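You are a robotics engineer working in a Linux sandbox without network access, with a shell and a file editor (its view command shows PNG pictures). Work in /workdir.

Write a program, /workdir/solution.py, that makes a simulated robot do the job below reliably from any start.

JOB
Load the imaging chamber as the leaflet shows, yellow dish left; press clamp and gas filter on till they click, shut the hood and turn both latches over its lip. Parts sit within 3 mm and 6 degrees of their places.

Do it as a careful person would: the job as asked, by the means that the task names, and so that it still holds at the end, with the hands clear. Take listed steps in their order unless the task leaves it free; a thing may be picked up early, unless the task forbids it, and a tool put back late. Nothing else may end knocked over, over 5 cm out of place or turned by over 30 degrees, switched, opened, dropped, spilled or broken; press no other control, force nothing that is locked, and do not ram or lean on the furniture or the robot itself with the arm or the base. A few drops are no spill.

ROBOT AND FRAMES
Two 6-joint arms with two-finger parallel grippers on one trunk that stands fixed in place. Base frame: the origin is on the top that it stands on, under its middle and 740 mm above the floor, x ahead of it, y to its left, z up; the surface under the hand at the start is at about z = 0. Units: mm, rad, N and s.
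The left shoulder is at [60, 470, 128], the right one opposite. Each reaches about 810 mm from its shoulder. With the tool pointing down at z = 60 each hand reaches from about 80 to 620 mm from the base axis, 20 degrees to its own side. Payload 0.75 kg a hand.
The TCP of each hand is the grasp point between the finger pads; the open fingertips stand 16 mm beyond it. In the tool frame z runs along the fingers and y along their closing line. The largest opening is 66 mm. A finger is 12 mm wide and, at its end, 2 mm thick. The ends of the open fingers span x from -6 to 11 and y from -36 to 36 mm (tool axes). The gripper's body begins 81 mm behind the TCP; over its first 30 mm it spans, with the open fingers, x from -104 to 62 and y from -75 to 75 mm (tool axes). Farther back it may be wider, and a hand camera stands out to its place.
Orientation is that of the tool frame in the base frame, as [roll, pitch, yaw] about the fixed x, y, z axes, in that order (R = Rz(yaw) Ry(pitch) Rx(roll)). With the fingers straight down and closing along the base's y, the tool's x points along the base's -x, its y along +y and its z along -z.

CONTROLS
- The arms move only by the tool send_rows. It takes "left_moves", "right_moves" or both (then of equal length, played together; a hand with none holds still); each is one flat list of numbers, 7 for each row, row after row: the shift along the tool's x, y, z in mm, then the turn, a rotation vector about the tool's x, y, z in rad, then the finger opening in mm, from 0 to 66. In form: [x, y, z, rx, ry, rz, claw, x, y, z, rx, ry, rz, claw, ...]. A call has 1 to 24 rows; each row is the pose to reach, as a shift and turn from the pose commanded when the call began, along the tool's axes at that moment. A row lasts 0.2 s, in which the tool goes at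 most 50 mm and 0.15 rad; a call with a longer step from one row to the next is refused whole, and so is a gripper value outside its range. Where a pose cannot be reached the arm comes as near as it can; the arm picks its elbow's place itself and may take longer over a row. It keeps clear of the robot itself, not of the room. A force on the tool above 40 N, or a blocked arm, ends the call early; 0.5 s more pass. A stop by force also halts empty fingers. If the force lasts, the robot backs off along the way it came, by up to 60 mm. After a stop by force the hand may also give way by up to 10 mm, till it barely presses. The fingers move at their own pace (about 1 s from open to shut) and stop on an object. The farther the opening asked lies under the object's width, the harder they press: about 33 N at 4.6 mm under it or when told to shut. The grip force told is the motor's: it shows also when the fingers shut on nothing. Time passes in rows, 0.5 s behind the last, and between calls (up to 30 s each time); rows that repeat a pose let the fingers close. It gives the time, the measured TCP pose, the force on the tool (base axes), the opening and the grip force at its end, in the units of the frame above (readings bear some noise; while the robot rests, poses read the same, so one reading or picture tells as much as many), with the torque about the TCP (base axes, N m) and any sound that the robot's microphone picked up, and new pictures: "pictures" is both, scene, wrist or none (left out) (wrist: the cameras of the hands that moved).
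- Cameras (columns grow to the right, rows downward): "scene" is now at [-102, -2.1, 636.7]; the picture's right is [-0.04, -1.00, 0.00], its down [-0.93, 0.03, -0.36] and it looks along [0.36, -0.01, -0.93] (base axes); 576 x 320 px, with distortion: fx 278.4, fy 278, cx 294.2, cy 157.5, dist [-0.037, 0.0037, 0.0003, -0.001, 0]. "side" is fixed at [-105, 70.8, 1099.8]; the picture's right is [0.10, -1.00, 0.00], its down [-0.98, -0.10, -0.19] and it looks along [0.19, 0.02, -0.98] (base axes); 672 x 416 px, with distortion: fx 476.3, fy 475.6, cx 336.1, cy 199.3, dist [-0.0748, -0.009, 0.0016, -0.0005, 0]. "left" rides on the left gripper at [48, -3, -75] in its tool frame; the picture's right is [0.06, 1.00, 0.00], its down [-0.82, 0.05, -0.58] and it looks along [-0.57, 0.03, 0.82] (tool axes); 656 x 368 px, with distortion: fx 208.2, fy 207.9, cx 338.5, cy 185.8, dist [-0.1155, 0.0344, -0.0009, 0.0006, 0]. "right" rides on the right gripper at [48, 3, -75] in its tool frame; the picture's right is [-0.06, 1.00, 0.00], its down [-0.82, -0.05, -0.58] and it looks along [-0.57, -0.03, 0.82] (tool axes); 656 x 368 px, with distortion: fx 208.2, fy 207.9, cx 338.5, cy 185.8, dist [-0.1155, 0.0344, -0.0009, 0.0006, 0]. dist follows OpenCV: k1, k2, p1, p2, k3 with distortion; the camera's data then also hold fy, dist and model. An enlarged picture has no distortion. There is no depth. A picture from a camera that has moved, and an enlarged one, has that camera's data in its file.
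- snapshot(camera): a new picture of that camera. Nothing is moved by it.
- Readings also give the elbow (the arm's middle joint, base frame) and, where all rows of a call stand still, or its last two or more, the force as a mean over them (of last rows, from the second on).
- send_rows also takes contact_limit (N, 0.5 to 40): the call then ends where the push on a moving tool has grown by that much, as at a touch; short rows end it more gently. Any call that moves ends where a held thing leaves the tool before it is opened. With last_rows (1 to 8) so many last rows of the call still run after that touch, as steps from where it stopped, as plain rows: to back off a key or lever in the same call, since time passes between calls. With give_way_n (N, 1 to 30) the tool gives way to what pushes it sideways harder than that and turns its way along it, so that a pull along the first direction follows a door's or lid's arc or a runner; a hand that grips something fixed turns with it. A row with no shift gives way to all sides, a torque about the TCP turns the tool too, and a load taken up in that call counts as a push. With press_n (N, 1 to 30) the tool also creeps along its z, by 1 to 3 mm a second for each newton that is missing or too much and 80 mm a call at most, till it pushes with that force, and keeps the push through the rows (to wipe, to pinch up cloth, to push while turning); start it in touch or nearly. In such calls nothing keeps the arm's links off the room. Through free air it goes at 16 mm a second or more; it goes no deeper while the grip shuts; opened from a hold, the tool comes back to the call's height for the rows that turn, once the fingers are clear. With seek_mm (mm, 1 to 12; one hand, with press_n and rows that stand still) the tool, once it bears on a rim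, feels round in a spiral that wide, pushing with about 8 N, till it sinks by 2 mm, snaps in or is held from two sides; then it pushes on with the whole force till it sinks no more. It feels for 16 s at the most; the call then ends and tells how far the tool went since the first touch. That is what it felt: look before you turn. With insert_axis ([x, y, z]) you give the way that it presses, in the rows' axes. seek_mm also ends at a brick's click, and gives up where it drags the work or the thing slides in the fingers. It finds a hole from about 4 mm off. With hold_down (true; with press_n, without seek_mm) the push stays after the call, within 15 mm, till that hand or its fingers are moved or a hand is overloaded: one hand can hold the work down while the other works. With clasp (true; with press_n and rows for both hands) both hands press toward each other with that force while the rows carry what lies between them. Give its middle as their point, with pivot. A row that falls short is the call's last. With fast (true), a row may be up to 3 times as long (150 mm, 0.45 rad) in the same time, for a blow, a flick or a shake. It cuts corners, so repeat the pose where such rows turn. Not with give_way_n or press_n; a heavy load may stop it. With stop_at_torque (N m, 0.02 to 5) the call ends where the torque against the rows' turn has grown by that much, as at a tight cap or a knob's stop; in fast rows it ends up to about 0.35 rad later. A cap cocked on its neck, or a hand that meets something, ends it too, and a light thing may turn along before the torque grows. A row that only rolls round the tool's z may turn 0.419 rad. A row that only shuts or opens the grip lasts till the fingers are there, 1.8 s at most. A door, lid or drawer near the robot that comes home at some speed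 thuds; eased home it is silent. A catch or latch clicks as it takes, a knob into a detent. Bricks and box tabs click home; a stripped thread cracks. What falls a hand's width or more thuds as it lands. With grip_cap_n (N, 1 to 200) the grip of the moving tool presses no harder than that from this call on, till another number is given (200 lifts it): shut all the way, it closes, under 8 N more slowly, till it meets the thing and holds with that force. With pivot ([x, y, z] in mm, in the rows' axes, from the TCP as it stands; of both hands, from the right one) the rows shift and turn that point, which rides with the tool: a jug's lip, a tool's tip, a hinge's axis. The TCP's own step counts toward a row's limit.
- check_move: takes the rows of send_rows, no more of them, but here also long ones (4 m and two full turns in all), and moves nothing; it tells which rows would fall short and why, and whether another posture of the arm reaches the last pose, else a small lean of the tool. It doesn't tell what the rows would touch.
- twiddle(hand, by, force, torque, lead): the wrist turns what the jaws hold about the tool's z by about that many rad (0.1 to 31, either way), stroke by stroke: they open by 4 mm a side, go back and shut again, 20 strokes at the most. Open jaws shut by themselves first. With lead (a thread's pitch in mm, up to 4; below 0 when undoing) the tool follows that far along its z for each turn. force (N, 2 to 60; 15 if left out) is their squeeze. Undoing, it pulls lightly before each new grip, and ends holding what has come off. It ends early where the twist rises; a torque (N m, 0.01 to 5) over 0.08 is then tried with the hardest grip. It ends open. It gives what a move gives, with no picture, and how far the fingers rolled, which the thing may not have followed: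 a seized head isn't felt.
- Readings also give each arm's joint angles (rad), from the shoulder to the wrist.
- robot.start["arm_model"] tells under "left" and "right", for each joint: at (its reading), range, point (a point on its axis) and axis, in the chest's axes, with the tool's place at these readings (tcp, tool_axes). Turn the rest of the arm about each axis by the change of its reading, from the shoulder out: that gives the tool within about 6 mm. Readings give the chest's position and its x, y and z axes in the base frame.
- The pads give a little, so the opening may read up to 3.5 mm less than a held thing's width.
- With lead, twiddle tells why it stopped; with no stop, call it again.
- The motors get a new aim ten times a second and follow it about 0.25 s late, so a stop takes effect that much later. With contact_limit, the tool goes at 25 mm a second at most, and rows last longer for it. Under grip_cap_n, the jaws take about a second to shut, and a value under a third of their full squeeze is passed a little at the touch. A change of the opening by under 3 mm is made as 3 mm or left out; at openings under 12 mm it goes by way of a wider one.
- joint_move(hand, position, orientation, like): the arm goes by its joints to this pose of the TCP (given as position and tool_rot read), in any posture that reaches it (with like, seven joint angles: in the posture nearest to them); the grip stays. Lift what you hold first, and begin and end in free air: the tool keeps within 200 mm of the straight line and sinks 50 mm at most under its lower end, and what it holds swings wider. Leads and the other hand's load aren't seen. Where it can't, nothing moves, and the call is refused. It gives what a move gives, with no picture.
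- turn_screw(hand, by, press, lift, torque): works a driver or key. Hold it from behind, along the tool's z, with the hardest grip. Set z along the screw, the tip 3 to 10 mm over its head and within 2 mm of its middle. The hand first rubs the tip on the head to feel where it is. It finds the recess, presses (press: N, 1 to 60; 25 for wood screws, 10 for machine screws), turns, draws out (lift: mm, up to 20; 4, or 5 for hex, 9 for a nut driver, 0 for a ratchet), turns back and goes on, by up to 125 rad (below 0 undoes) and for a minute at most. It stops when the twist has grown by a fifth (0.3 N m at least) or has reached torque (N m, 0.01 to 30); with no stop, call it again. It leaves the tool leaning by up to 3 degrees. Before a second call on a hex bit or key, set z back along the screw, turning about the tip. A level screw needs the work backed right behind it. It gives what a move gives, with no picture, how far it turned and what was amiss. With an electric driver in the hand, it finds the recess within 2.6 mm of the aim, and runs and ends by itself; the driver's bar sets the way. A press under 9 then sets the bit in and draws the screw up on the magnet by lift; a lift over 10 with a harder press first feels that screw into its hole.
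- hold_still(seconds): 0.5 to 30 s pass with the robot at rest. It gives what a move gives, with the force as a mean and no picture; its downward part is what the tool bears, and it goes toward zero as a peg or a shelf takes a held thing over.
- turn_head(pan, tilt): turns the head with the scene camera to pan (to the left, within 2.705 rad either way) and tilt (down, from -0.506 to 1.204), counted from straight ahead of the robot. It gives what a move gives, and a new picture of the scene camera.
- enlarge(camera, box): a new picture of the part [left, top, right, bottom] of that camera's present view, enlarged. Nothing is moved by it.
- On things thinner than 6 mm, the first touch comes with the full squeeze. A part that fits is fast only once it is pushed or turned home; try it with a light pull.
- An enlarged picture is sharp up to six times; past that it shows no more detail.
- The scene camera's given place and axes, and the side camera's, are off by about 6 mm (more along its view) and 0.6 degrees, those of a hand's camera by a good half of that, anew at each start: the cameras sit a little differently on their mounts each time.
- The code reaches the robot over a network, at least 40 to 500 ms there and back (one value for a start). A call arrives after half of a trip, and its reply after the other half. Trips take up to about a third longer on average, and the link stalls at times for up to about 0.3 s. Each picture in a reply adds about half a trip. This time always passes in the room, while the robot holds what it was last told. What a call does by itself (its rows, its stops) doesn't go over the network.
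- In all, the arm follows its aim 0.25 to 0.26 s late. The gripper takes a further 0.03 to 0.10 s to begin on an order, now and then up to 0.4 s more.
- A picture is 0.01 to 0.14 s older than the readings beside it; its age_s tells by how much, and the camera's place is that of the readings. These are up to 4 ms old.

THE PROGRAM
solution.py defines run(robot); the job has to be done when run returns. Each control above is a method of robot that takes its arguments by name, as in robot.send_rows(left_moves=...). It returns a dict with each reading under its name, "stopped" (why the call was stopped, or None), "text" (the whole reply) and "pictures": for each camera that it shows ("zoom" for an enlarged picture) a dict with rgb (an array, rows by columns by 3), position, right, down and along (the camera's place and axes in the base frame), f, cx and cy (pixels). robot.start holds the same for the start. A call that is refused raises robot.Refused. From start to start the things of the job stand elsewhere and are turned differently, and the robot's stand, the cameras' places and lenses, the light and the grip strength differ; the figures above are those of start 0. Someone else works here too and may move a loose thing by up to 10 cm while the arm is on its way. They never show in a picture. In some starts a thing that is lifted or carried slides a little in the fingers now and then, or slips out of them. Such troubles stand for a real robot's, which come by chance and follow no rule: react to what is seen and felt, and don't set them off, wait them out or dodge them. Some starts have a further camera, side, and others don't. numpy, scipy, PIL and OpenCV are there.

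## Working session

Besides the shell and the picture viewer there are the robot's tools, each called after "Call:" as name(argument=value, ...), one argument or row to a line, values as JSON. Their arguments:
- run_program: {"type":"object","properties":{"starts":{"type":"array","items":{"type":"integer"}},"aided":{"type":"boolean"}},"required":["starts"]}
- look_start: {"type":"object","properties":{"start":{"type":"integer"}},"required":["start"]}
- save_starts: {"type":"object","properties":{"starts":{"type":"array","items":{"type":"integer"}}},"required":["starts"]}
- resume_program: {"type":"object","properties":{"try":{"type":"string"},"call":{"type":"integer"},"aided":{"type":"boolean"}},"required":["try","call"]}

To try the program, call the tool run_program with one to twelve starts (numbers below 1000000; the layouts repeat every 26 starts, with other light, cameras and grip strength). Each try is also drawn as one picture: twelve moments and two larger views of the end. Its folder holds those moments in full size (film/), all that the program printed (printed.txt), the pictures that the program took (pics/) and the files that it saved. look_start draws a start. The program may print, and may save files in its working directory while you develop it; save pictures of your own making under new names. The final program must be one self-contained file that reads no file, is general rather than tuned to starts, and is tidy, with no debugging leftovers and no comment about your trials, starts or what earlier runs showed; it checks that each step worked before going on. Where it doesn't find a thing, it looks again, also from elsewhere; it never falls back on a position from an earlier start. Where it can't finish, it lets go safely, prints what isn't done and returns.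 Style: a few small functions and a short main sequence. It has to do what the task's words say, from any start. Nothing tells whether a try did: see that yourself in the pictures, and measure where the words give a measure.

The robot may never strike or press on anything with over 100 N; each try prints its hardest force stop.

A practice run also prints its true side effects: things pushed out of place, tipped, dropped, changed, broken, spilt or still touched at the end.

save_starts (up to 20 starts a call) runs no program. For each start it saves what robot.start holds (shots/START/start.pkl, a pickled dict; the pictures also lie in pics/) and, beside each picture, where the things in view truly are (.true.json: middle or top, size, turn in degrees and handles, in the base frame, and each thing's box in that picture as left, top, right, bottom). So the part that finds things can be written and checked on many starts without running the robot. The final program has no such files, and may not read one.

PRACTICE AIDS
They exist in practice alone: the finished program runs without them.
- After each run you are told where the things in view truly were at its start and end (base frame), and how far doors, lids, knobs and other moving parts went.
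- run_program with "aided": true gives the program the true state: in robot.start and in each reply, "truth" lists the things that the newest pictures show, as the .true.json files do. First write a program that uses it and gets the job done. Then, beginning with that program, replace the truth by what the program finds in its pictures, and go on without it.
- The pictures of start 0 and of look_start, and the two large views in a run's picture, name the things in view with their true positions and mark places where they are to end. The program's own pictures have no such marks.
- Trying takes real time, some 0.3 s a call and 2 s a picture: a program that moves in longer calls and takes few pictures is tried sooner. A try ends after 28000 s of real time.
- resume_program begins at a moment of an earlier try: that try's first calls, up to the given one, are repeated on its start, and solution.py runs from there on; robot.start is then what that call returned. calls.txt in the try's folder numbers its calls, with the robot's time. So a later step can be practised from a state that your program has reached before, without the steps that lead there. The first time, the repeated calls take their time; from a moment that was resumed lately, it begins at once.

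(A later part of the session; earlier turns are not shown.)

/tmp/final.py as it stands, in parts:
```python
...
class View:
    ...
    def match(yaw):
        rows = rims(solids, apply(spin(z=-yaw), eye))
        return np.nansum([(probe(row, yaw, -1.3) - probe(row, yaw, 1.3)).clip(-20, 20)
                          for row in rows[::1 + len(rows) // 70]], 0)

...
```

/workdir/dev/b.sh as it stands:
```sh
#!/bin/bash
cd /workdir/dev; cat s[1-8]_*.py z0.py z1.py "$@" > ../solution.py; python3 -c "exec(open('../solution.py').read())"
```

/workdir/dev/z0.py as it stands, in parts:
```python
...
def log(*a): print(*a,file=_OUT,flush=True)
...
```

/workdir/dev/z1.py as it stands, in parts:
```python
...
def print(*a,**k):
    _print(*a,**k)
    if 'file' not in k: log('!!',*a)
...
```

Call:
run_program(
  starts=[61,84,58,106],
  aided=true,
)

```text
start 61: the program ran to its end; ended at 228 s after 143 calls; force stops 0; side effects: none; picture: runs/042_start61/film.png
truly, at the start (base frame, mm): wick trough middle [237.0, 330.0, 10.0], turned -79.0 degrees; dish carrier middle [150.0, 306.0, 17.0], turned -97.0 degrees; imaging dish middle [-3.0, -167.0, 7.0], turned -80.0 degrees; dish cover middle [157.0, -150.0, 5.0], turned -90.0 degrees; imaging dish middle [92.0, -132.0, 7.0], turned -114.0 degrees; dish cover middle [22.0, -90.0, 5.0], turned -73.0 degrees; dish clamp middle [7.0, 206.0, 8.0], turned -76.0 degrees; gas filter middle [280.0, -200.0, 24.0], turned -107.0 degrees; leaflet middle [402.0, 367.0, 133.0], turned -92.0 degrees; filter peg middle [280.0, -200.0, 7.0], turned -107.0 degrees; chamber hood middle [266.0, 70.0, 85.0], turned to 105.0 degrees (shut 0.0, open 105.0)
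truly, at the end (base frame, mm): wick trough middle [237.0, 330.0, 10.0], turned -79.0 degrees; dish carrier middle [150.0, 306.0, 17.0], turned -97.0 degrees; imaging dish middle [-3.0, -167.0, 7.0], turned -80.0 degrees; dish cover middle [157.0, -150.0, 5.0], turned -90.0 degrees; imaging dish middle [92.0, -132.0, 7.0], turned -114.0 degrees; dish cover middle [22.0, -90.0, 5.0], turned -73.0 degrees; dish clamp middle [7.0, 206.0, 8.0], turned -76.0 degrees; gas filter middle [280.0, -200.0, 24.0], turned -107.0 degrees; leaflet middle [402.0, 367.0, 133.0], turned -92.0 degrees; filter peg middle [280.0, -200.0, 7.0], turned -107.0 degrees; left hood latch middle [88.0, 125.0, 38.0], turned to 90.0 degrees (shut 90.0, open 0.0)
truly, parts that move: chamber hood turns from 0 (shut) to 105 (open) degrees: 105 at the start, -0 to 105 on the way, -0 at the end; left hood latch turns from 90 (shut) to 0 (open) degrees: 0 at the start, 0 to 90 on the way, 90 at the end; right hood latch turns from 90 (shut) to 0 (open) degrees: 0 at the start, 0 to 90 on the way, 90 at the end
SP left [-90.  -6.] each [19.0, 19.0, 19.0, 19.0] turn 19.0 lead 19.0

start 84: the program ran to its end; ended at 246 s after 143 calls; force stops 0; side effects: none; picture: runs/042_start84/film.png
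truly, at the start (base frame, mm): wick trough middle [261.0, 282.0, 10.0], turned -90.0 degrees; dish carrier middle [144.0, 277.0, 17.0], turned -82.0 degrees; imaging dish middle [53.0, -254.0, 7.0], turned -99.0 degrees; dish cover middle [218.0, -136.0, 5.0], turned -72.0 degrees; imaging dish middle [92.0, -104.0, 7.0], turned -107.0 degrees; dish cover middle [225.0, -219.0, 5.0], turned -91.0 degrees; dish clamp middle [25.0, 293.0, 8.0], turned -59.0 degrees; gas filter middle [307.0, -167.0, 24.0], turned -61.0 degrees; leaflet middle [401.0, 338.0, 133.0], turned -92.0 degrees; chamber hood middle [266.0, 70.0, 85.0], turned to 105.0 degrees (shut 0.0, open 105.0); filter peg middle [307.0, -167.0, 7.0], turned -61.0 degrees; left hood latch middle [87.0, 126.0, 38.0], turned to 0.0 degrees (shut 90.0, open 0.0)
truly, at the end (base frame, mm): wick trough middle [261.0, 282.0, 10.0], turned -90.0 degrees; dish carrier middle [144.0, 277.0, 17.0], turned -82.0 degrees; imaging dish middle [53.0, -254.0, 7.0], turned -99.0 degrees; dish cover middle [218.0, -136.0, 5.0], turned -72.0 degrees; imaging dish middle [92.0, -104.0, 7.0], turned -107.0 degrees; dish cover middle [225.0, -219.0, 5.0], turned -91.0 degrees; dish clamp middle [25.0, 293.0, 8.0], turned -59.0 degrees; gas filter middle [307.0, -167.0, 24.0], turned -61.0 degrees; leaflet middle [401.0, 338.0, 133.0], turned -92.0 degrees; filter peg middle [307.0, -167.0, 7.0], turned -61.0 degrees; left hood latch middle [88.0, 125.0, 38.0], turned to 90.0 degrees (shut 90.0, open 0.0)
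truly, parts that move: chamber hood turns from 0 (shut) to 105 (open) degrees: 105 at the start, -0 to 105 on the way, -0 at the end; left hood latch turns from 90 (shut) to 0 (open) degrees: 0 at the start, 0 to 90 on the way, 90 at the end; right hood latch turns from 90 (shut) to 0 (open) degrees: 0 at the start, 0 to 90 on the way, 90 at the end
SP left [-90.  -6.] each [16.0, 19.0, 19.0, 19.0] turn 17.0 lead 14.0

start 58: the program ran to its end; ended at 190 s after 147 calls; force stops 0; side effects: none; picture: runs/042_start58/film.png
truly, at the start (base frame, mm): wick trough middle [261.0, 282.0, 10.0], turned -91.0 degrees; dish carrier middle [145.0, 277.0, 17.0], turned -82.0 degrees; imaging dish middle [53.0, -254.0, 7.0], turned -99.0 degrees; dish cover middle [218.0, -136.0, 5.0], turned -72.0 degrees; imaging dish middle [92.0, -104.0, 7.0], turned -107.0 degrees; dish cover middle [225.0, -219.0, 5.0], turned -91.0 degrees; dish clamp middle [25.0, 292.0, 8.0], turned -59.0 degrees; gas filter middle [307.0, -167.0, 24.0], turned -61.0 degrees; chamber hood middle [266.0, 70.0, 85.0], turned to 105.0 degrees (shut 0.0, open 105.0); leaflet middle [401.0, 338.0, 133.0], turned -92.0 degrees; right hood latch middle [87.0, 14.0, 38.0], turned to 0.0 degrees (shut 90.0, open 0.0); filter peg middle [307.0, -167.0, 7.0], turned -61.0 degrees; left hood latch middle [87.0, 126.0, 38.0], turned to 0.0 degrees (shut 90.0, open 0.0)
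truly, at the end (base frame, mm): wick trough middle [261.0, 282.0, 10.0], turned -91.0 degrees; dish carrier middle [145.0, 277.0, 17.0], turned -82.0 degrees; imaging dish middle [53.0, -254.0, 7.0], turned -99.0 degrees; dish cover middle [218.0, -136.0, 5.0], turned -72.0 degrees; imaging dish middle [92.0, -104.0, 7.0], turned -107.0 degrees; dish cover middle [225.0, -219.0, 5.0], turned -91.0 degrees; dish clamp middle [25.0, 292.0, 8.0], turned -59.0 degrees; gas filter middle [307.0, -167.0, 24.0], turned -61.0 degrees; leaflet middle [401.0, 338.0, 133.0], turned -92.0 degrees; filter peg middle [307.0, -167.0, 7.0], turned -61.0 degrees; left hood latch middle [88.0, 125.0, 38.0], turned to 90.0 degrees (shut 90.0, open 0.0)
truly, parts that move: chamber hood turns from 0 (shut) to 105 (open) degrees: 105 at the start, -0 to 105 on the way, -0 at the end; right hood latch turns from 90 (shut) to 0 (open) degrees: 0 at the start, 0 to 90 on the way, 90 at the end; left hood latch turns from 90 (shut) to 0 (open) degrees: 0 at the start, 0 to 90 on the way, 90 at the end
SP left [-90.  -6.] each [17.0, 19.0, 19.0, 19.0] turn 17.0 lead 15.0

start 106: the program ran to its end; ended at 181 s after 146 calls; force stops 0; side effects: none; picture: runs/042_start106/film.png
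truly, at the start (base frame, mm): wick trough middle [260.0, 280.0, 10.0], turned -92.0 degrees; dish carrier middle [155.0, 281.0, 17.0], turned -107.0 degrees; imaging dish middle [8.0, -217.0, 7.0], turned -100.0 degrees; dish cover middle [158.0, -110.0, 5.0], turned -101.0 degrees; imaging dish middle [9.0, -129.0, 7.0], turned -115.0 degrees; dish cover middle [212.0, -211.0, 5.0], turned -102.0 degrees; dish clamp middle [11.0, 239.0, 8.0], turned -70.0 degrees; gas filter middle [306.0, -193.0, 24.0], turned -81.0 degrees; leaflet middle [394.0, 328.0, 133.0], turned -90.0 degrees; filter peg middle [306.0, -193.0, 7.0], turned -81.0 degrees; chamber hood middle [266.0, 70.0, 85.0], turned to 105.0 degrees (shut 0.0, open 105.0)
truly, at the end (base frame, mm): wick trough middle [260.0, 280.0, 10.0], turned -92.0 degrees; dish carrier middle [155.0, 281.0, 17.0], turned -107.0 degrees; imaging dish middle [8.0, -217.0, 7.0], turned -100.0 degrees; dish cover middle [158.0, -110.0, 5.0], turned -101.0 degrees; imaging dish middle [9.0, -129.0, 7.0], turned -115.0 degrees; dish cover middle [212.0, -211.0, 5.0], turned -102.0 degrees; dish clamp middle [11.0, 239.0, 8.0], turned -70.0 degrees; gas filter middle [306.0, -193.0, 24.0], turned -81.0 degrees; leaflet middle [394.0, 328.0, 133.0], turned -90.0 degrees; filter peg middle [306.0, -193.0, 7.0], turned -81.0 degrees; left hood latch middle [88.0, 125.0, 38.0], turned to 90.0 degrees (shut 90.0, open 0.0)
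truly, parts that move: chamber hood turns from 0 (shut) to 105 (open) degrees: 105 at the start, -0 to 105 on the way, -0 at the end; left hood latch turns from 90 (shut) to 0 (open) degrees: 0 at the start, 0 to 90 on the way, 90 at the end; right hood latch turns from 90 (shut) to 0 (open) degrees: 0 at the start, 0 to 90 on the way, 90 at the end
SP left [-90.  -6.] each [19.0, 19.0, 19.0, 19.0] turn 19.0 lead 18.0
```

```bash
cd /workdir; python3 - <<'E'
import glob,re,collections
C=collections.defaultdict(list)
for f in sorted(glob.glob('runs/03[2-8]_*/log.txt')):
    step=None
    for l in open(f):
        if re.match(r'>> (load|shut_hood|turn_latch)',l): step=l[3:].strip()
        m=re.match(r'\s+reaches (\w+) \[(.*)\] (\d+) True',l)
        if m: C[step].append('%s:%s'%(f[14:16],m[3]))
for k,v in C.items(): print(k,v)
E
cd dev; ./b.sh; awk 'length>120' s[1-8]_*.py
```

```text
turn_latch right latch ['32:0', '52:6', '54:6', '56:6', '58:0', '80:6', '82:6', '84:0']
```

Call:
run_program(
  starts=[87,88,89,90,104,105,106,107,108,109,110,111],
  aided=true,
)

```text
start 87: the program ran to its end; ended at 733 s after 474 calls; force stops 0; side effects: none; picture: runs/043_start87/film.png
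truly, at the start (base frame, mm): wick trough middle [237.0, 330.0, 10.0], turned -79.0 degrees; dish carrier middle [150.0, 306.0, 17.0], turned -97.0 degrees; imaging dish middle [-3.0, -167.0, 7.0], turned -80.0 degrees; dish cover middle [157.0, -150.0, 5.0], turned -90.0 degrees; imaging dish middle [92.0, -132.0, 7.0], turned -114.0 degrees; dish cover middle [22.0, -90.0, 5.0], turned -73.0 degrees; dish clamp middle [7.0, 206.0, 8.0], turned -76.0 degrees; gas filter middle [280.0, -200.0, 24.0], turned -107.0 degrees; leaflet middle [402.0, 367.0, 133.0], turned -92.0 degrees; filter peg middle [280.0, -200.0, 7.0], turned -107.0 degrees; chamber hood middle [266.0, 70.0, 85.0], turned to 105.0 degrees (shut 0.0, open 105.0); left hood latch middle [87.0, 126.0, 38.0], turned to 0.0 degrees (shut 90.0, open 0.0)
truly, at the end (base frame, mm): wick trough middle [197.0, 70.0, 26.0], turned -90.0 degrees; dish carrier middle [147.0, 69.0, 33.0], turned -90.0 degrees; imaging dish middle [147.0, 104.0, 26.0], turned -79.0 degrees; dish cover middle [146.0, 34.0, 31.0], turned -89.0 degrees; imaging dish middle [146.0, 35.0, 26.0], turned -114.0 degrees; dish cover middle [147.0, 104.0, 31.0], turned -72.0 degrees; dish clamp middle [147.0, 69.0, 45.0], turned -90.0 degrees; gas filter middle [165.0, -40.0, 42.0], turned -108.0 degrees; leaflet middle [402.0, 367.0, 133.0], turned -92.0 degrees; filter peg middle [280.0, -200.0, 7.0], turned -107.0 degrees; left hood latch middle [88.0, 125.0, 38.0], turned to 90.0 degrees (shut 90.0, open 0.0)
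truly, parts that move: chamber hood turns from 0 (shut) to 105 (open) degrees: 105 at the start, -0 to 105 on the way, -0 at the end; left hood latch turns from 90 (shut) to 0 (open) degrees: 0 at the start, 0 to 90 on the way, 90 at the end; right hood latch turns from 90 (shut) to 0 (open) degrees: 0 at the start, 0 to 90 on the way, 90 at the end
The chamber is loaded, shut and latched.

start 88: the program ran to its end; ended at 956 s after 492 calls; force stops 0; side effects: none; picture: runs/043_start88/film.png
truly, at the start (base frame, mm): wick trough middle [304.0, 240.0, 10.0], turned -83.0 degrees; dish carrier middle [212.0, 256.0, 17.0], turned -82.0 degrees; imaging dish middle [62.0, -135.0, 7.0], turned -58.0 degrees; dish cover middle [177.0, -154.0, 5.0], turned -103.0 degrees; imaging dish middle [91.0, -213.0, 7.0], turned -108.0 degrees; dish cover middle [114.0, -298.0, 5.0], turned -62.0 degrees; dish clamp middle [89.0, 213.0, 8.0], turned -105.0 degrees; gas filter middle [302.0, -259.0, 24.0], turned -90.0 degrees; chamber hood middle [316.0, 20.0, 85.0], turned to 105.0 degrees (shut 0.0, open 105.0); right hood latch middle [137.0, -36.0, 38.0], turned to 0.0 degrees (shut 90.0, open 0.0); filter peg middle [302.0, -259.0, 7.0], turned -90.0 degrees; left hood latch middle [137.0, 76.0, 38.0], turned to 0.0 degrees (shut 90.0, open 0.0); leaflet middle [443.0, 404.0, 133.0], turned -89.0 degrees
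truly, at the end (base frame, mm): wick trough middle [247.0, 19.0, 26.0], turned -90.0 degrees; dish carrier middle [197.0, 19.0, 33.0], turned -90.0 degrees; imaging dish middle [197.0, 54.0, 26.0], turned -43.0 degrees; dish cover middle [196.0, -14.0, 31.0], turned -134.0 degrees; imaging dish middle [197.0, -14.0, 26.0], turned -131.0 degrees; dish cover middle [197.0, 53.0, 31.0], turned -73.0 degrees; dish clamp middle [197.0, 19.0, 45.0], turned -90.0 degrees; gas filter middle [215.0, -90.0, 42.0], turned -90.0 degrees; leaflet middle [443.0, 404.0, 133.0], turned -89.0 degrees; filter peg middle [302.0, -259.0, 7.0], turned -90.0 degrees
truly, parts that move: chamber hood turns from 0 (shut) to 105 (open) degrees: 105 at the start, 0 to 105 on the way, -0 at the end; right hood latch turns from 90 (shut) to 0 (open) degrees: 0 at the start, 0 to 90 on the way, 90 at the end; left hood latch turns from 90 (shut) to 0 (open) degrees: 0 at the start, 0 to 90 on the way, 90 at the end
the red dish is not where it was
The chamber is loaded, shut and latched.

start 89: the program ran to its end; ended at 1181 s after 638 calls; force stops 0; side effects: none; picture: runs/043_start89/film.png
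truly, at the start (base frame, mm): wick trough middle [414.0, 108.0, 10.0], turned -83.0 degrees; dish carrier middle [205.0, 227.0, 17.0], turned -81.0 degrees; imaging dish middle [110.0, -260.0, 7.0], turned -69.0 degrees; dish cover middle [249.0, -188.0, 5.0], turned -95.0 degrees; imaging dish middle [118.0, -179.0, 7.0], turned -98.0 degrees; dish cover middle [329.0, -277.0, 5.0], turned -89.0 degrees; dish clamp middle [8.0, 235.0, 8.0], turned -100.0 degrees; gas filter middle [341.0, -181.0, 24.0], turned -58.0 degrees; chamber hood middle [316.0, 20.0, 85.0], turned to 105.0 degrees (shut 0.0, open 105.0); filter peg middle [341.0, -181.0, 7.0], turned -58.0 degrees; left hood latch middle [137.0, 76.0, 38.0], turned to 0.0 degrees (shut 90.0, open 0.0); right hood latch middle [137.0, -36.0, 38.0], turned to 0.0 degrees (shut 90.0, open 0.0); leaflet middle [435.0, 407.0, 133.0], turned -90.0 degrees
truly, at the end (base frame, mm): wick trough middle [248.0, 20.0, 26.0], turned -90.0 degrees; dish carrier middle [195.0, 20.0, 33.0], turned -90.0 degrees; imaging dish middle [195.0, 54.0, 26.0], turned -71.0 degrees; dish cover middle [195.0, 54.0, 31.0], turned -94.0 degrees; imaging dish middle [195.0, -14.0, 26.0], turned -98.0 degrees; dish cover middle [195.0, -14.0, 31.0], turned -90.0 degrees; dish clamp middle [195.0, 20.0, 45.0], turned -90.0 degrees; gas filter middle [215.0, -90.0, 42.0], turned -28.0 degrees; leaflet middle [435.0, 407.0, 133.0], turned -90.0 degrees; filter peg middle [341.0, -182.0, 7.0], turned -58.0 degrees
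truly, parts that move: chamber hood turns from 0 (shut) to 105 (open) degrees: 105 at the start, -0 to 105 on the way, -0 at the end; left hood latch turns from 90 (shut) to 0 (open) degrees: 0 at the start, 0 to 90 on the way, 90 at the end; right hood latch turns from 90 (shut) to 0 (open) degrees: 0 at the start, 0 to 90 on the way, 90 at the end
the trough does not go into its place
The chamber is loaded, shut and latched.

start 90: the program ran to its end; ended at 723 s after 477 calls; force stops 0; side effects: none; picture: runs/043_start90/film.png
truly, at the start (base frame, mm): wick trough middle [327.0, 219.0, 10.0], turned -92.0 degrees; dish carrier middle [192.0, 222.0, 17.0], turned -81.0 degrees; imaging dish middle [150.0, -290.0, 7.0], turned -91.0 degrees; dish cover middle [70.0, -71.0, 5.0], turned -71.0 degrees; imaging dish middle [48.0, -184.0, 7.0], turned -87.0 degrees; dish cover middle [229.0, -291.0, 5.0], turned -109.0 degrees; dish clamp middle [65.0, 202.0, 8.0], turned -73.0 degrees; gas filter middle [358.0, -155.0, 24.0], turned -88.0 degrees; chamber hood middle [316.0, 20.0, 85.0], turned to 105.0 degrees (shut 0.0, open 105.0); filter peg middle [358.0, -155.0, 7.0], turned -88.0 degrees; left hood latch middle [137.0, 76.0, 38.0], turned to 0.0 degrees (shut 90.0, open 0.0); right hood latch middle [137.0, -36.0, 38.0], turned to 0.0 degrees (shut 90.0, open 0.0); leaflet middle [464.0, 382.0, 133.0], turned -93.0 degrees
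truly, at the end (base frame, mm): wick trough middle [248.0, 20.0, 26.0], turned -90.0 degrees; dish carrier middle [196.0, 20.0, 33.0], turned -90.0 degrees; imaging dish middle [197.0, 54.0, 26.0], turned -106.0 degrees; dish cover middle [196.0, 54.0, 31.0], turned -101.0 degrees; imaging dish middle [196.0, -14.0, 26.0], turned -85.0 degrees; dish cover middle [196.0, -15.0, 31.0], turned -109.0 degrees; dish clamp middle [196.0, 20.0, 45.0], turned -91.0 degrees; gas filter middle [215.0, -90.0, 42.0], turned -73.0 degrees; leaflet middle [464.0, 382.0, 133.0], turned -93.0 degrees; filter peg middle [357.0, -155.0, 7.0], turned -88.0 degrees
truly, parts that move: chamber hood turns from 0 (shut) to 105 (open) degrees: 105 at the start, -0 to 105 on the way, -0 at the end; left hood latch turns from 90 (shut) to 0 (open) degrees: 0 at the start, 0 to 90 on the way, 90 at the end; right hood latch turns from 90 (shut) to 0 (open) degrees: 0 at the start, 0 to 90 on the way, 90 at the end
The chamber is loaded, shut and latched.

start 104: the program ran to its end; ended at 722 s after 471 calls; force stops 0; side effects: none; picture: runs/043_start104/film.png
truly, at the start (base frame, mm): wick trough middle [270.0, 264.0, 10.0], turned -84.0 degrees; dish carrier middle [160.0, 316.0, 17.0], turned -97.0 degrees; imaging dish middle [65.0, -191.0, 7.0], turned -87.0 degrees; dish cover middle [148.0, -149.0, 5.0], turned -57.0 degrees; imaging dish middle [51.0, -98.0, 7.0], turned -87.0 degrees; dish cover middle [208.0, -230.0, 5.0], turned -61.0 degrees; dish clamp middle [10.0, 288.0, 8.0], turned -57.0 degrees; gas filter middle [260.0, -126.0, 24.0], turned -76.0 degrees; leaflet middle [423.0, 340.0, 133.0], turned -88.0 degrees; filter peg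 middle [260.0, -126.0, 7.0], turned -76.0 degrees
truly, at the end (base frame, mm): wick trough middle [198.0, 70.0, 26.0], turned -90.0 degrees; dish carrier middle [145.0, 69.0, 33.0], turned -90.0 degrees; imaging dish middle [145.0, 103.0, 26.0], turned -88.0 degrees; dish cover middle [146.0, 103.0, 31.0], turned -57.0 degrees; imaging dish middle [145.0, 35.0, 26.0], turned -88.0 degrees; dish cover middle [145.0, 35.0, 31.0], turned -62.0 degrees; dish clamp middle [145.0, 69.0, 45.0], turned -90.0 degrees; gas filter middle [165.0, -40.0, 42.0], turned -106.0 degrees; leaflet middle [423.0, 340.0, 133.0], turned -88.0 degrees; filter peg middle [259.0, -127.0, 7.0], turned -76.0 degrees; left hood latch middle [88.0, 125.0, 38.0], turned to 90.0 degrees (shut 90.0, open 0.0)
truly, parts that move: chamber hood turns from 0 (shut) to 105 (open) degrees: 105 at the start, -0 to 105 on the way, -0 at the end; left hood latch turns from 90 (shut) to 0 (open) degrees: 0 at the start, 0 to 90 on the way, 90 at the end; right hood latch turns from 90 (shut) to 0 (open) degrees: 0 at the start, 0 to 90 on the way, 90 at the end
the trough is not where it was
The chamber is loaded, shut and latched.

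start 105: the program ran to its end; ended at 734 s after 477 calls; force stops 0; side effects: none; picture: runs/043_start105/film.png
truly, at the start (base frame, mm): wick trough middle [253.0, 232.0, 10.0], turned -86.0 degrees; dish carrier middle [171.0, 263.0, 17.0], turned -93.0 degrees; imaging dish middle [99.0, -271.0, 7.0], turned -90.0 degrees; dish cover middle [76.0, -176.0, 5.0], turned -74.0 degrees; imaging dish middle [12.0, -108.0, 7.0], turned -80.0 degrees; dish cover middle [173.0, -203.0, 5.0], turned -128.0 degrees; dish clamp middle [90.0, 270.0, 8.0], turned -87.0 degrees; gas filter middle [309.0, -230.0, 24.0], turned -101.0 degrees; chamber hood middle [266.0, 20.0, 85.0], turned to 105.0 degrees (shut 0.0, open 105.0); leaflet middle [393.0, 366.0, 133.0], turned -87.0 degrees; filter peg middle [309.0, -230.0, 7.0], turned -101.0 degrees; right hood latch middle [87.0, -36.0, 38.0], turned to 0.0 degrees (shut 90.0, open 0.0); left hood latch middle [87.0, 76.0, 38.0], turned to 0.0 degrees (shut 90.0, open 0.0)
truly, at the end (base frame, mm): wick trough middle [197.0, 20.0, 26.0], turned -90.0 degrees; dish carrier middle [145.0, 20.0, 33.0], turned -90.0 degrees; imaging dish middle [145.0, 55.0, 26.0], turned -91.0 degrees; dish cover middle [145.0, 54.0, 31.0], turned -74.0 degrees; imaging dish middle [145.0, -15.0, 26.0], turned -65.0 degrees; dish cover middle [145.0, -16.0, 31.0], turned -127.0 degrees; dish clamp middle [145.0, 20.0, 45.0], turned -90.0 degrees; gas filter middle [165.0, -90.0, 42.0], turned -101.0 degrees; leaflet middle [393.0, 366.0, 133.0], turned -87.0 degrees; filter peg middle [308.0, -230.0, 7.0], turned -101.0 degrees
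truly, parts that move: chamber hood turns from 0 (shut) to 105 (open) degrees: 105 at the start, -0 to 105 on the way, -0 at the end; right hood latch turns from 90 (shut) to 0 (open) degrees: 0 at the start, 0 to 90 on the way, 90 at the end; left hood latch turns from 90 (shut) to 0 (open) degrees: 0 at the start, 0 to 90 on the way, 90 at the end
The chamber is loaded, shut and latched.

start 106: the program ran to its end; ended at 709 s after 462 calls; force stops 0; side effects: none; picture: runs/043_start106/film.png
truly, at the start (base frame, mm): wick trough middle [260.0, 280.0, 10.0], turned -92.0 degrees; dish carrier middle [155.0, 281.0, 17.0], turned -107.0 degrees; imaging dish middle [8.0, -217.0, 7.0], turned -100.0 degrees; dish cover middle [158.0, -110.0, 5.0], turned -101.0 degrees; imaging dish middle [9.0, -129.0, 7.0], turned -115.0 degrees; dish cover middle [212.0, -211.0, 5.0], turned -102.0 degrees; dish clamp middle [11.0, 239.0, 8.0], turned -70.0 degrees; gas filter middle [306.0, -193.0, 24.0], turned -81.0 degrees; leaflet middle [394.0, 328.0, 133.0], turned -90.0 degrees; filter peg middle [306.0, -193.0, 7.0], turned -81.0 degrees; chamber hood middle [266.0, 70.0, 85.0], turned to 105.0 degrees (shut 0.0, open 105.0)
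truly, at the end (base frame, mm): wick trough middle [197.0, 69.0, 26.0], turned -90.0 degrees; dish carrier middle [147.0, 69.0, 33.0], turned -90.0 degrees; imaging dish middle [146.0, 103.0, 26.0], turned -100.0 degrees; dish cover middle [146.0, 104.0, 31.0], turned -70.0 degrees; imaging dish middle [147.0, 36.0, 26.0], turned -100.0 degrees; dish cover middle [146.0, 37.0, 31.0], turned -132.0 degrees; dish clamp middle [147.0, 69.0, 45.0], turned -90.0 degrees; gas filter middle [165.0, -40.0, 42.0], turned -81.0 degrees; leaflet middle [394.0, 328.0, 133.0], turned -90.0 degrees; filter peg middle [306.0, -193.0, 7.0], turned -81.0 degrees; left hood latch middle [88.0, 125.0, 38.0], turned to 90.0 degrees (shut 90.0, open 0.0)
truly, parts that move: chamber hood turns from 0 (shut) to 105 (open) degrees: 105 at the start, -0 to 105 on the way, -0 at the end; left hood latch turns from 90 (shut) to 0 (open) degrees: 0 at the start, 0 to 90 on the way, 90 at the end; right hood latch turns from 90 (shut) to 0 (open) degrees: 0 at the start, 0 to 90 on the way, 90 at the end
The chamber is loaded, shut and latched.

start 107: the program ran to its end; ended at 829 s after 460 calls; force stops 0; side effects: none; picture: runs/043_start107/film.png
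truly, at the start (base frame, mm): wick trough middle [265.0, 300.0, 10.0], turned -97.0 degrees; dish carrier middle [182.0, 221.0, 17.0], turned -89.0 degrees; imaging dish middle [36.0, -205.0, 7.0], turned -103.0 degrees; dish cover middle [188.0, -159.0, 5.0], turned -62.0 degrees; imaging dish middle [144.0, -238.0, 7.0], turned -88.0 degrees; dish cover middle [241.0, -289.0, 5.0], turned -81.0 degrees; dish clamp middle [15.0, 191.0, 8.0], turned -75.0 degrees; gas filter middle [340.0, -243.0, 24.0], turned -113.0 degrees; chamber hood middle [316.0, 20.0, 85.0], turned to 105.0 degrees (shut 0.0, open 105.0); leaflet middle [455.0, 329.0, 133.0], turned -98.0 degrees; right hood latch middle [137.0, -36.0, 38.0], turned to 0.0 degrees (shut 90.0, open 0.0); left hood latch middle [137.0, 76.0, 38.0], turned to 0.0 degrees (shut 90.0, open 0.0); filter peg middle [340.0, -243.0, 7.0], turned -113.0 degrees
truly, at the end (base frame, mm): wick trough middle [247.0, 20.0, 26.0], turned -90.0 degrees; dish carrier middle [197.0, 19.0, 33.0], turned -90.0 degrees; imaging dish middle [197.0, 53.0, 26.0], turned -103.0 degrees; dish cover middle [197.0, 53.0, 31.0], turned -77.0 degrees; imaging dish middle [196.0, -15.0, 26.0], turned -77.0 degrees; dish cover middle [196.0, -15.0, 31.0], turned -113.0 degrees; dish clamp middle [197.0, 19.0, 45.0], turned -90.0 degrees; gas filter middle [215.0, -90.0, 42.0], turned -113.0 degrees; leaflet middle [455.0, 329.0, 133.0], turned -98.0 degrees; filter peg middle [340.0, -243.0, 7.0], turned -113.0 degrees
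truly, parts that move: chamber hood turns from 0 (shut) to 105 (open) degrees: 105 at the start, -0 to 105 on the way, -0 at the end; right hood latch turns from 90 (shut) to 0 (open) degrees: 0 at the start, 0 to 90 on the way, 90 at the end; left hood latch turns from 90 (shut) to 0 (open) degrees: 0 at the start, 0 to 90 on the way, 90 at the end
The chamber is loaded, shut and latched.

start 108: the program ran to its end; ended at 729 s after 453 calls; force stops 0; side effects: none; picture: runs/043_start108/film.png
truly, at the start (base frame, mm): wick trough middle [240.0, 294.0, 10.0], turned -81.0 degrees; dish carrier middle [141.0, 305.0, 17.0], turned -81.0 degrees; imaging dish middle [36.0, -251.0, 7.0], turned -88.0 degrees; dish cover middle [136.0, -123.0, 5.0], turned -83.0 degrees; imaging dish middle [53.0, -165.0, 7.0], turned -64.0 degrees; dish cover middle [232.0, -248.0, 5.0], turned -62.0 degrees; dish clamp middle [16.0, 290.0, 8.0], turned -94.0 degrees; gas filter middle [297.0, -145.0, 24.0], turned -105.0 degrees; chamber hood middle [266.0, 70.0, 85.0], turned to 105.0 degrees (shut 0.0, open 105.0); leaflet middle [394.0, 403.0, 133.0], turned -91.0 degrees; filter peg middle [297.0, -145.0, 7.0], turned -105.0 degrees; right hood latch middle [87.0, 14.0, 38.0], turned to 0.0 degrees (shut 90.0, open 0.0); left hood latch middle [87.0, 126.0, 38.0], turned to 0.0 degrees (shut 90.0, open 0.0)
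truly, at the end (base frame, mm): wick trough middle [197.0, 69.0, 26.0], turned -90.0 degrees; dish carrier middle [147.0, 69.0, 33.0], turned -90.0 degrees; imaging dish middle [147.0, 103.0, 26.0], turned -88.0 degrees; dish cover middle [147.0, 102.0, 31.0], turned -97.0 degrees; imaging dish middle [147.0, 35.0, 26.0], turned -94.0 degrees; dish cover middle [146.0, 34.0, 31.0], turned -93.0 degrees; dish clamp middle [147.0, 69.0, 45.0], turned -90.0 degrees; gas filter middle [165.0, -40.0, 42.0], turned -112.0 degrees; leaflet middle [394.0, 403.0, 133.0], turned -91.0 degrees; filter peg middle [296.0, -146.0, 7.0], turned -105.0 degrees; left hood latch middle [88.0, 125.0, 38.0], turned to 90.0 degrees (shut 90.0, open 0.0)
truly, parts that move: chamber hood turns from 0 (shut) to 105 (open) degrees: 105 at the start, -0 to 105 on the way, -0 at the end; right hood latch turns from 90 (shut) to 0 (open) degrees: 0 at the start, 0 to 90 on the way, 90 at the end; left hood latch turns from 90 (shut) to 0 (open) degrees: 0 at the start, 0 to 90 on the way, 90 at the end
the trough is not where it was
The chamber is loaded, shut and latched.

start 109: the program ran to its end; ended at 823 s after 471 calls; force stops 0; side effects: none; picture: runs/043_start109/film.png
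truly, at the start (base frame, mm): wick trough middle [320.0, 253.0, 10.0], turned -70.0 degrees; dish carrier middle [203.0, 255.0, 17.0], turned -103.0 degrees; imaging dish middle [5.0, -228.0, 7.0], turned -60.0 degrees; dish cover middle [176.0, -170.0, 5.0], turned -121.0 degrees; imaging dish middle [24.0, -157.0, 7.0], turned -109.0 degrees; dish cover middle [276.0, -218.0, 5.0], turned -80.0 degrees; dish clamp middle [8.0, 130.0, 8.0], turned -97.0 degrees; gas filter middle [404.0, -208.0, 24.0], turned -106.0 degrees; chamber hood middle [316.0, 20.0, 85.0], turned to 105.0 degrees (shut 0.0, open 105.0); filter peg middle [404.0, -208.0, 7.0], turned -106.0 degrees; right hood latch middle [137.0, -36.0, 38.0], turned to 0.0 degrees (shut 90.0, open 0.0); left hood latch middle [137.0, 76.0, 38.0], turned to 0.0 degrees (shut 90.0, open 0.0); leaflet middle [487.0, 376.0, 133.0], turned -92.0 degrees
truly, at the end (base frame, mm): wick trough middle [247.0, 19.0, 26.0], turned -90.0 degrees; dish carrier middle [196.0, 19.0, 33.0], turned -90.0 degrees; imaging dish middle [196.0, 53.0, 26.0], turned -61.0 degrees; dish cover middle [196.0, 52.0, 31.0], turned -122.0 degrees; imaging dish middle [196.0, -14.0, 26.0], turned -109.0 degrees; dish cover middle [196.0, -14.0, 31.0], turned -82.0 degrees; dish clamp middle [196.0, 19.0, 45.0], turned -90.0 degrees; gas filter middle [215.0, -90.0, 42.0], turned -107.0 degrees; leaflet middle [487.0, 376.0, 133.0], turned -92.0 degrees; filter peg middle [403.0, -209.0, 7.0], turned -106.0 degrees
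truly, parts that move: chamber hood turns from 0 (shut) to 105 (open) degrees: 105 at the start, -0 to 105 on the way, -0 at the end; right hood latch turns from 90 (shut) to 0 (open) degrees: 0 at the start, 0 to 90 on the way, 90 at the end; left hood latch turns from 90 (shut) to 0 (open) degrees: 0 at the start, 0 to 90 on the way, 90 at the end
The chamber is loaded, shut and latched.

start 110: the program ran to its end; ended at 723 s after 459 calls; force stops 0; side effects: none; picture: runs/043_start110/film.png
truly, at the start (base frame, mm): wick trough middle [261.0, 282.0, 10.0], turned -91.0 degrees; dish carrier middle [145.0, 277.0, 17.0], turned -82.0 degrees; imaging dish middle [53.0, -254.0, 7.0], turned -99.0 degrees; dish cover middle [218.0, -136.0, 5.0], turned -72.0 degrees; imaging dish middle [92.0, -104.0, 7.0], turned -107.0 degrees; dish cover middle [225.0, -219.0, 5.0], turned -91.0 degrees; dish clamp middle [25.0, 292.0, 8.0], turned -59.0 degrees; gas filter middle [307.0, -167.0, 24.0], turned -61.0 degrees; chamber hood middle [266.0, 70.0, 85.0], turned to 105.0 degrees (shut 0.0, open 105.0); leaflet middle [401.0, 338.0, 133.0], turned -92.0 degrees; filter peg middle [307.0, -167.0, 7.0], turned -61.0 degrees; right hood latch middle [87.0, 14.0, 38.0], turned to 0.0 degrees (shut 90.0, open 0.0); left hood latch middle [87.0, 126.0, 38.0], turned to 0.0 degrees (shut 90.0, open 0.0)
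truly, at the end (base frame, mm): wick trough middle [198.0, 69.0, 26.0], turned -90.0 degrees; dish carrier middle [145.0, 69.0, 33.0], turned -90.0 degrees; imaging dish middle [145.0, 103.0, 26.0], turned -107.0 degrees; dish cover middle [145.0, 102.0, 31.0], turned -72.0 degrees; imaging dish middle [146.0, 35.0, 26.0], turned -110.0 degrees; dish cover middle [146.0, 34.0, 31.0], turned -92.0 degrees; dish clamp middle [145.0, 69.0, 45.0], turned -90.0 degrees; gas filter middle [165.0, -40.0, 42.0], turned -61.0 degrees; leaflet middle [401.0, 338.0, 133.0], turned -92.0 degrees; filter peg middle [307.0, -167.0, 7.0], turned -61.0 degrees; left hood latch middle [88.0, 125.0, 38.0], turned to 90.0 degrees (shut 90.0, open 0.0)
truly, parts that move: chamber hood turns from 0 (shut) to 105 (open) degrees: 105 at the start, -0 to 105 on the way, -0 at the end; right hood latch turns from 90 (shut) to 0 (open) degrees: 0 at the start, 0 to 90 on the way, 90 at the end; left hood latch turns from 90 (shut) to 0 (open) degrees: 0 at the start, 0 to 90 on the way, 90 at the end
The chamber is loaded, shut and latched.

start 111: the program ran to its end; ended at 859 s after 492 calls; force stops 0; side effects: none; picture: runs/043_start111/film.png
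truly, at the start (base frame, mm): wick trough middle [313.0, 283.0, 10.0], turned -87.0 degrees; dish carrier middle [202.0, 242.0, 17.0], turned -71.0 degrees; imaging dish middle [98.0, -301.0, 7.0], turned -85.0 degrees; dish cover middle [279.0, -223.0, 5.0], turned -99.0 degrees; imaging dish middle [68.0, -100.0, 7.0], turned -91.0 degrees; dish cover middle [234.0, -299.0, 5.0], turned -92.0 degrees; dish clamp middle [43.0, 227.0, 8.0], turned -83.0 degrees; gas filter middle [369.0, -166.0, 24.0], turned -96.0 degrees; chamber hood middle [316.0, 20.0, 85.0], turned to 105.0 degrees (shut 0.0, open 105.0); leaflet middle [453.0, 349.0, 133.0], turned -93.0 degrees; filter peg middle [369.0, -166.0, 7.0], turned -96.0 degrees; right hood latch middle [137.0, -36.0, 38.0], turned to 0.0 degrees (shut 90.0, open 0.0); left hood latch middle [137.0, 76.0, 38.0], turned to 0.0 degrees (shut 90.0, open 0.0)
truly, at the end (base frame, mm): wick trough middle [247.0, 20.0, 26.0], turned -90.0 degrees; dish carrier middle [195.0, 19.0, 33.0], turned -90.0 degrees; imaging dish middle [195.0, 54.0, 26.0], turned -87.0 degrees; dish cover middle [195.0, -15.0, 31.0], turned -101.0 degrees; imaging dish middle [195.0, -15.0, 26.0], turned -91.0 degrees; dish cover middle [195.0, 54.0, 31.0], turned -92.0 degrees; dish clamp middle [195.0, 19.0, 45.0], turned -90.0 degrees; gas filter middle [215.0, -90.0, 42.0], turned -80.0 degrees; leaflet middle [453.0, 349.0, 133.0], turned -93.0 degrees; filter peg middle [369.0, -166.0, 7.0], turned -96.0 degrees
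truly, parts that move: chamber hood turns from 0 (shut) to 105 (open) degrees: 105 at the start, -0 to 105 on the way, -0 at the end; right hood latch turns from 90 (shut) to 0 (open) degrees: 0 at the start, 0 to 90 on the way, 90 at the end; left hood latch turns from 90 (shut) to 0 (open) degrees: 0 at the start, 0 to 90 on the way, 90 at the end
the cover of the red dish is not where it was
The chamber is loaded, shut and latched.
```

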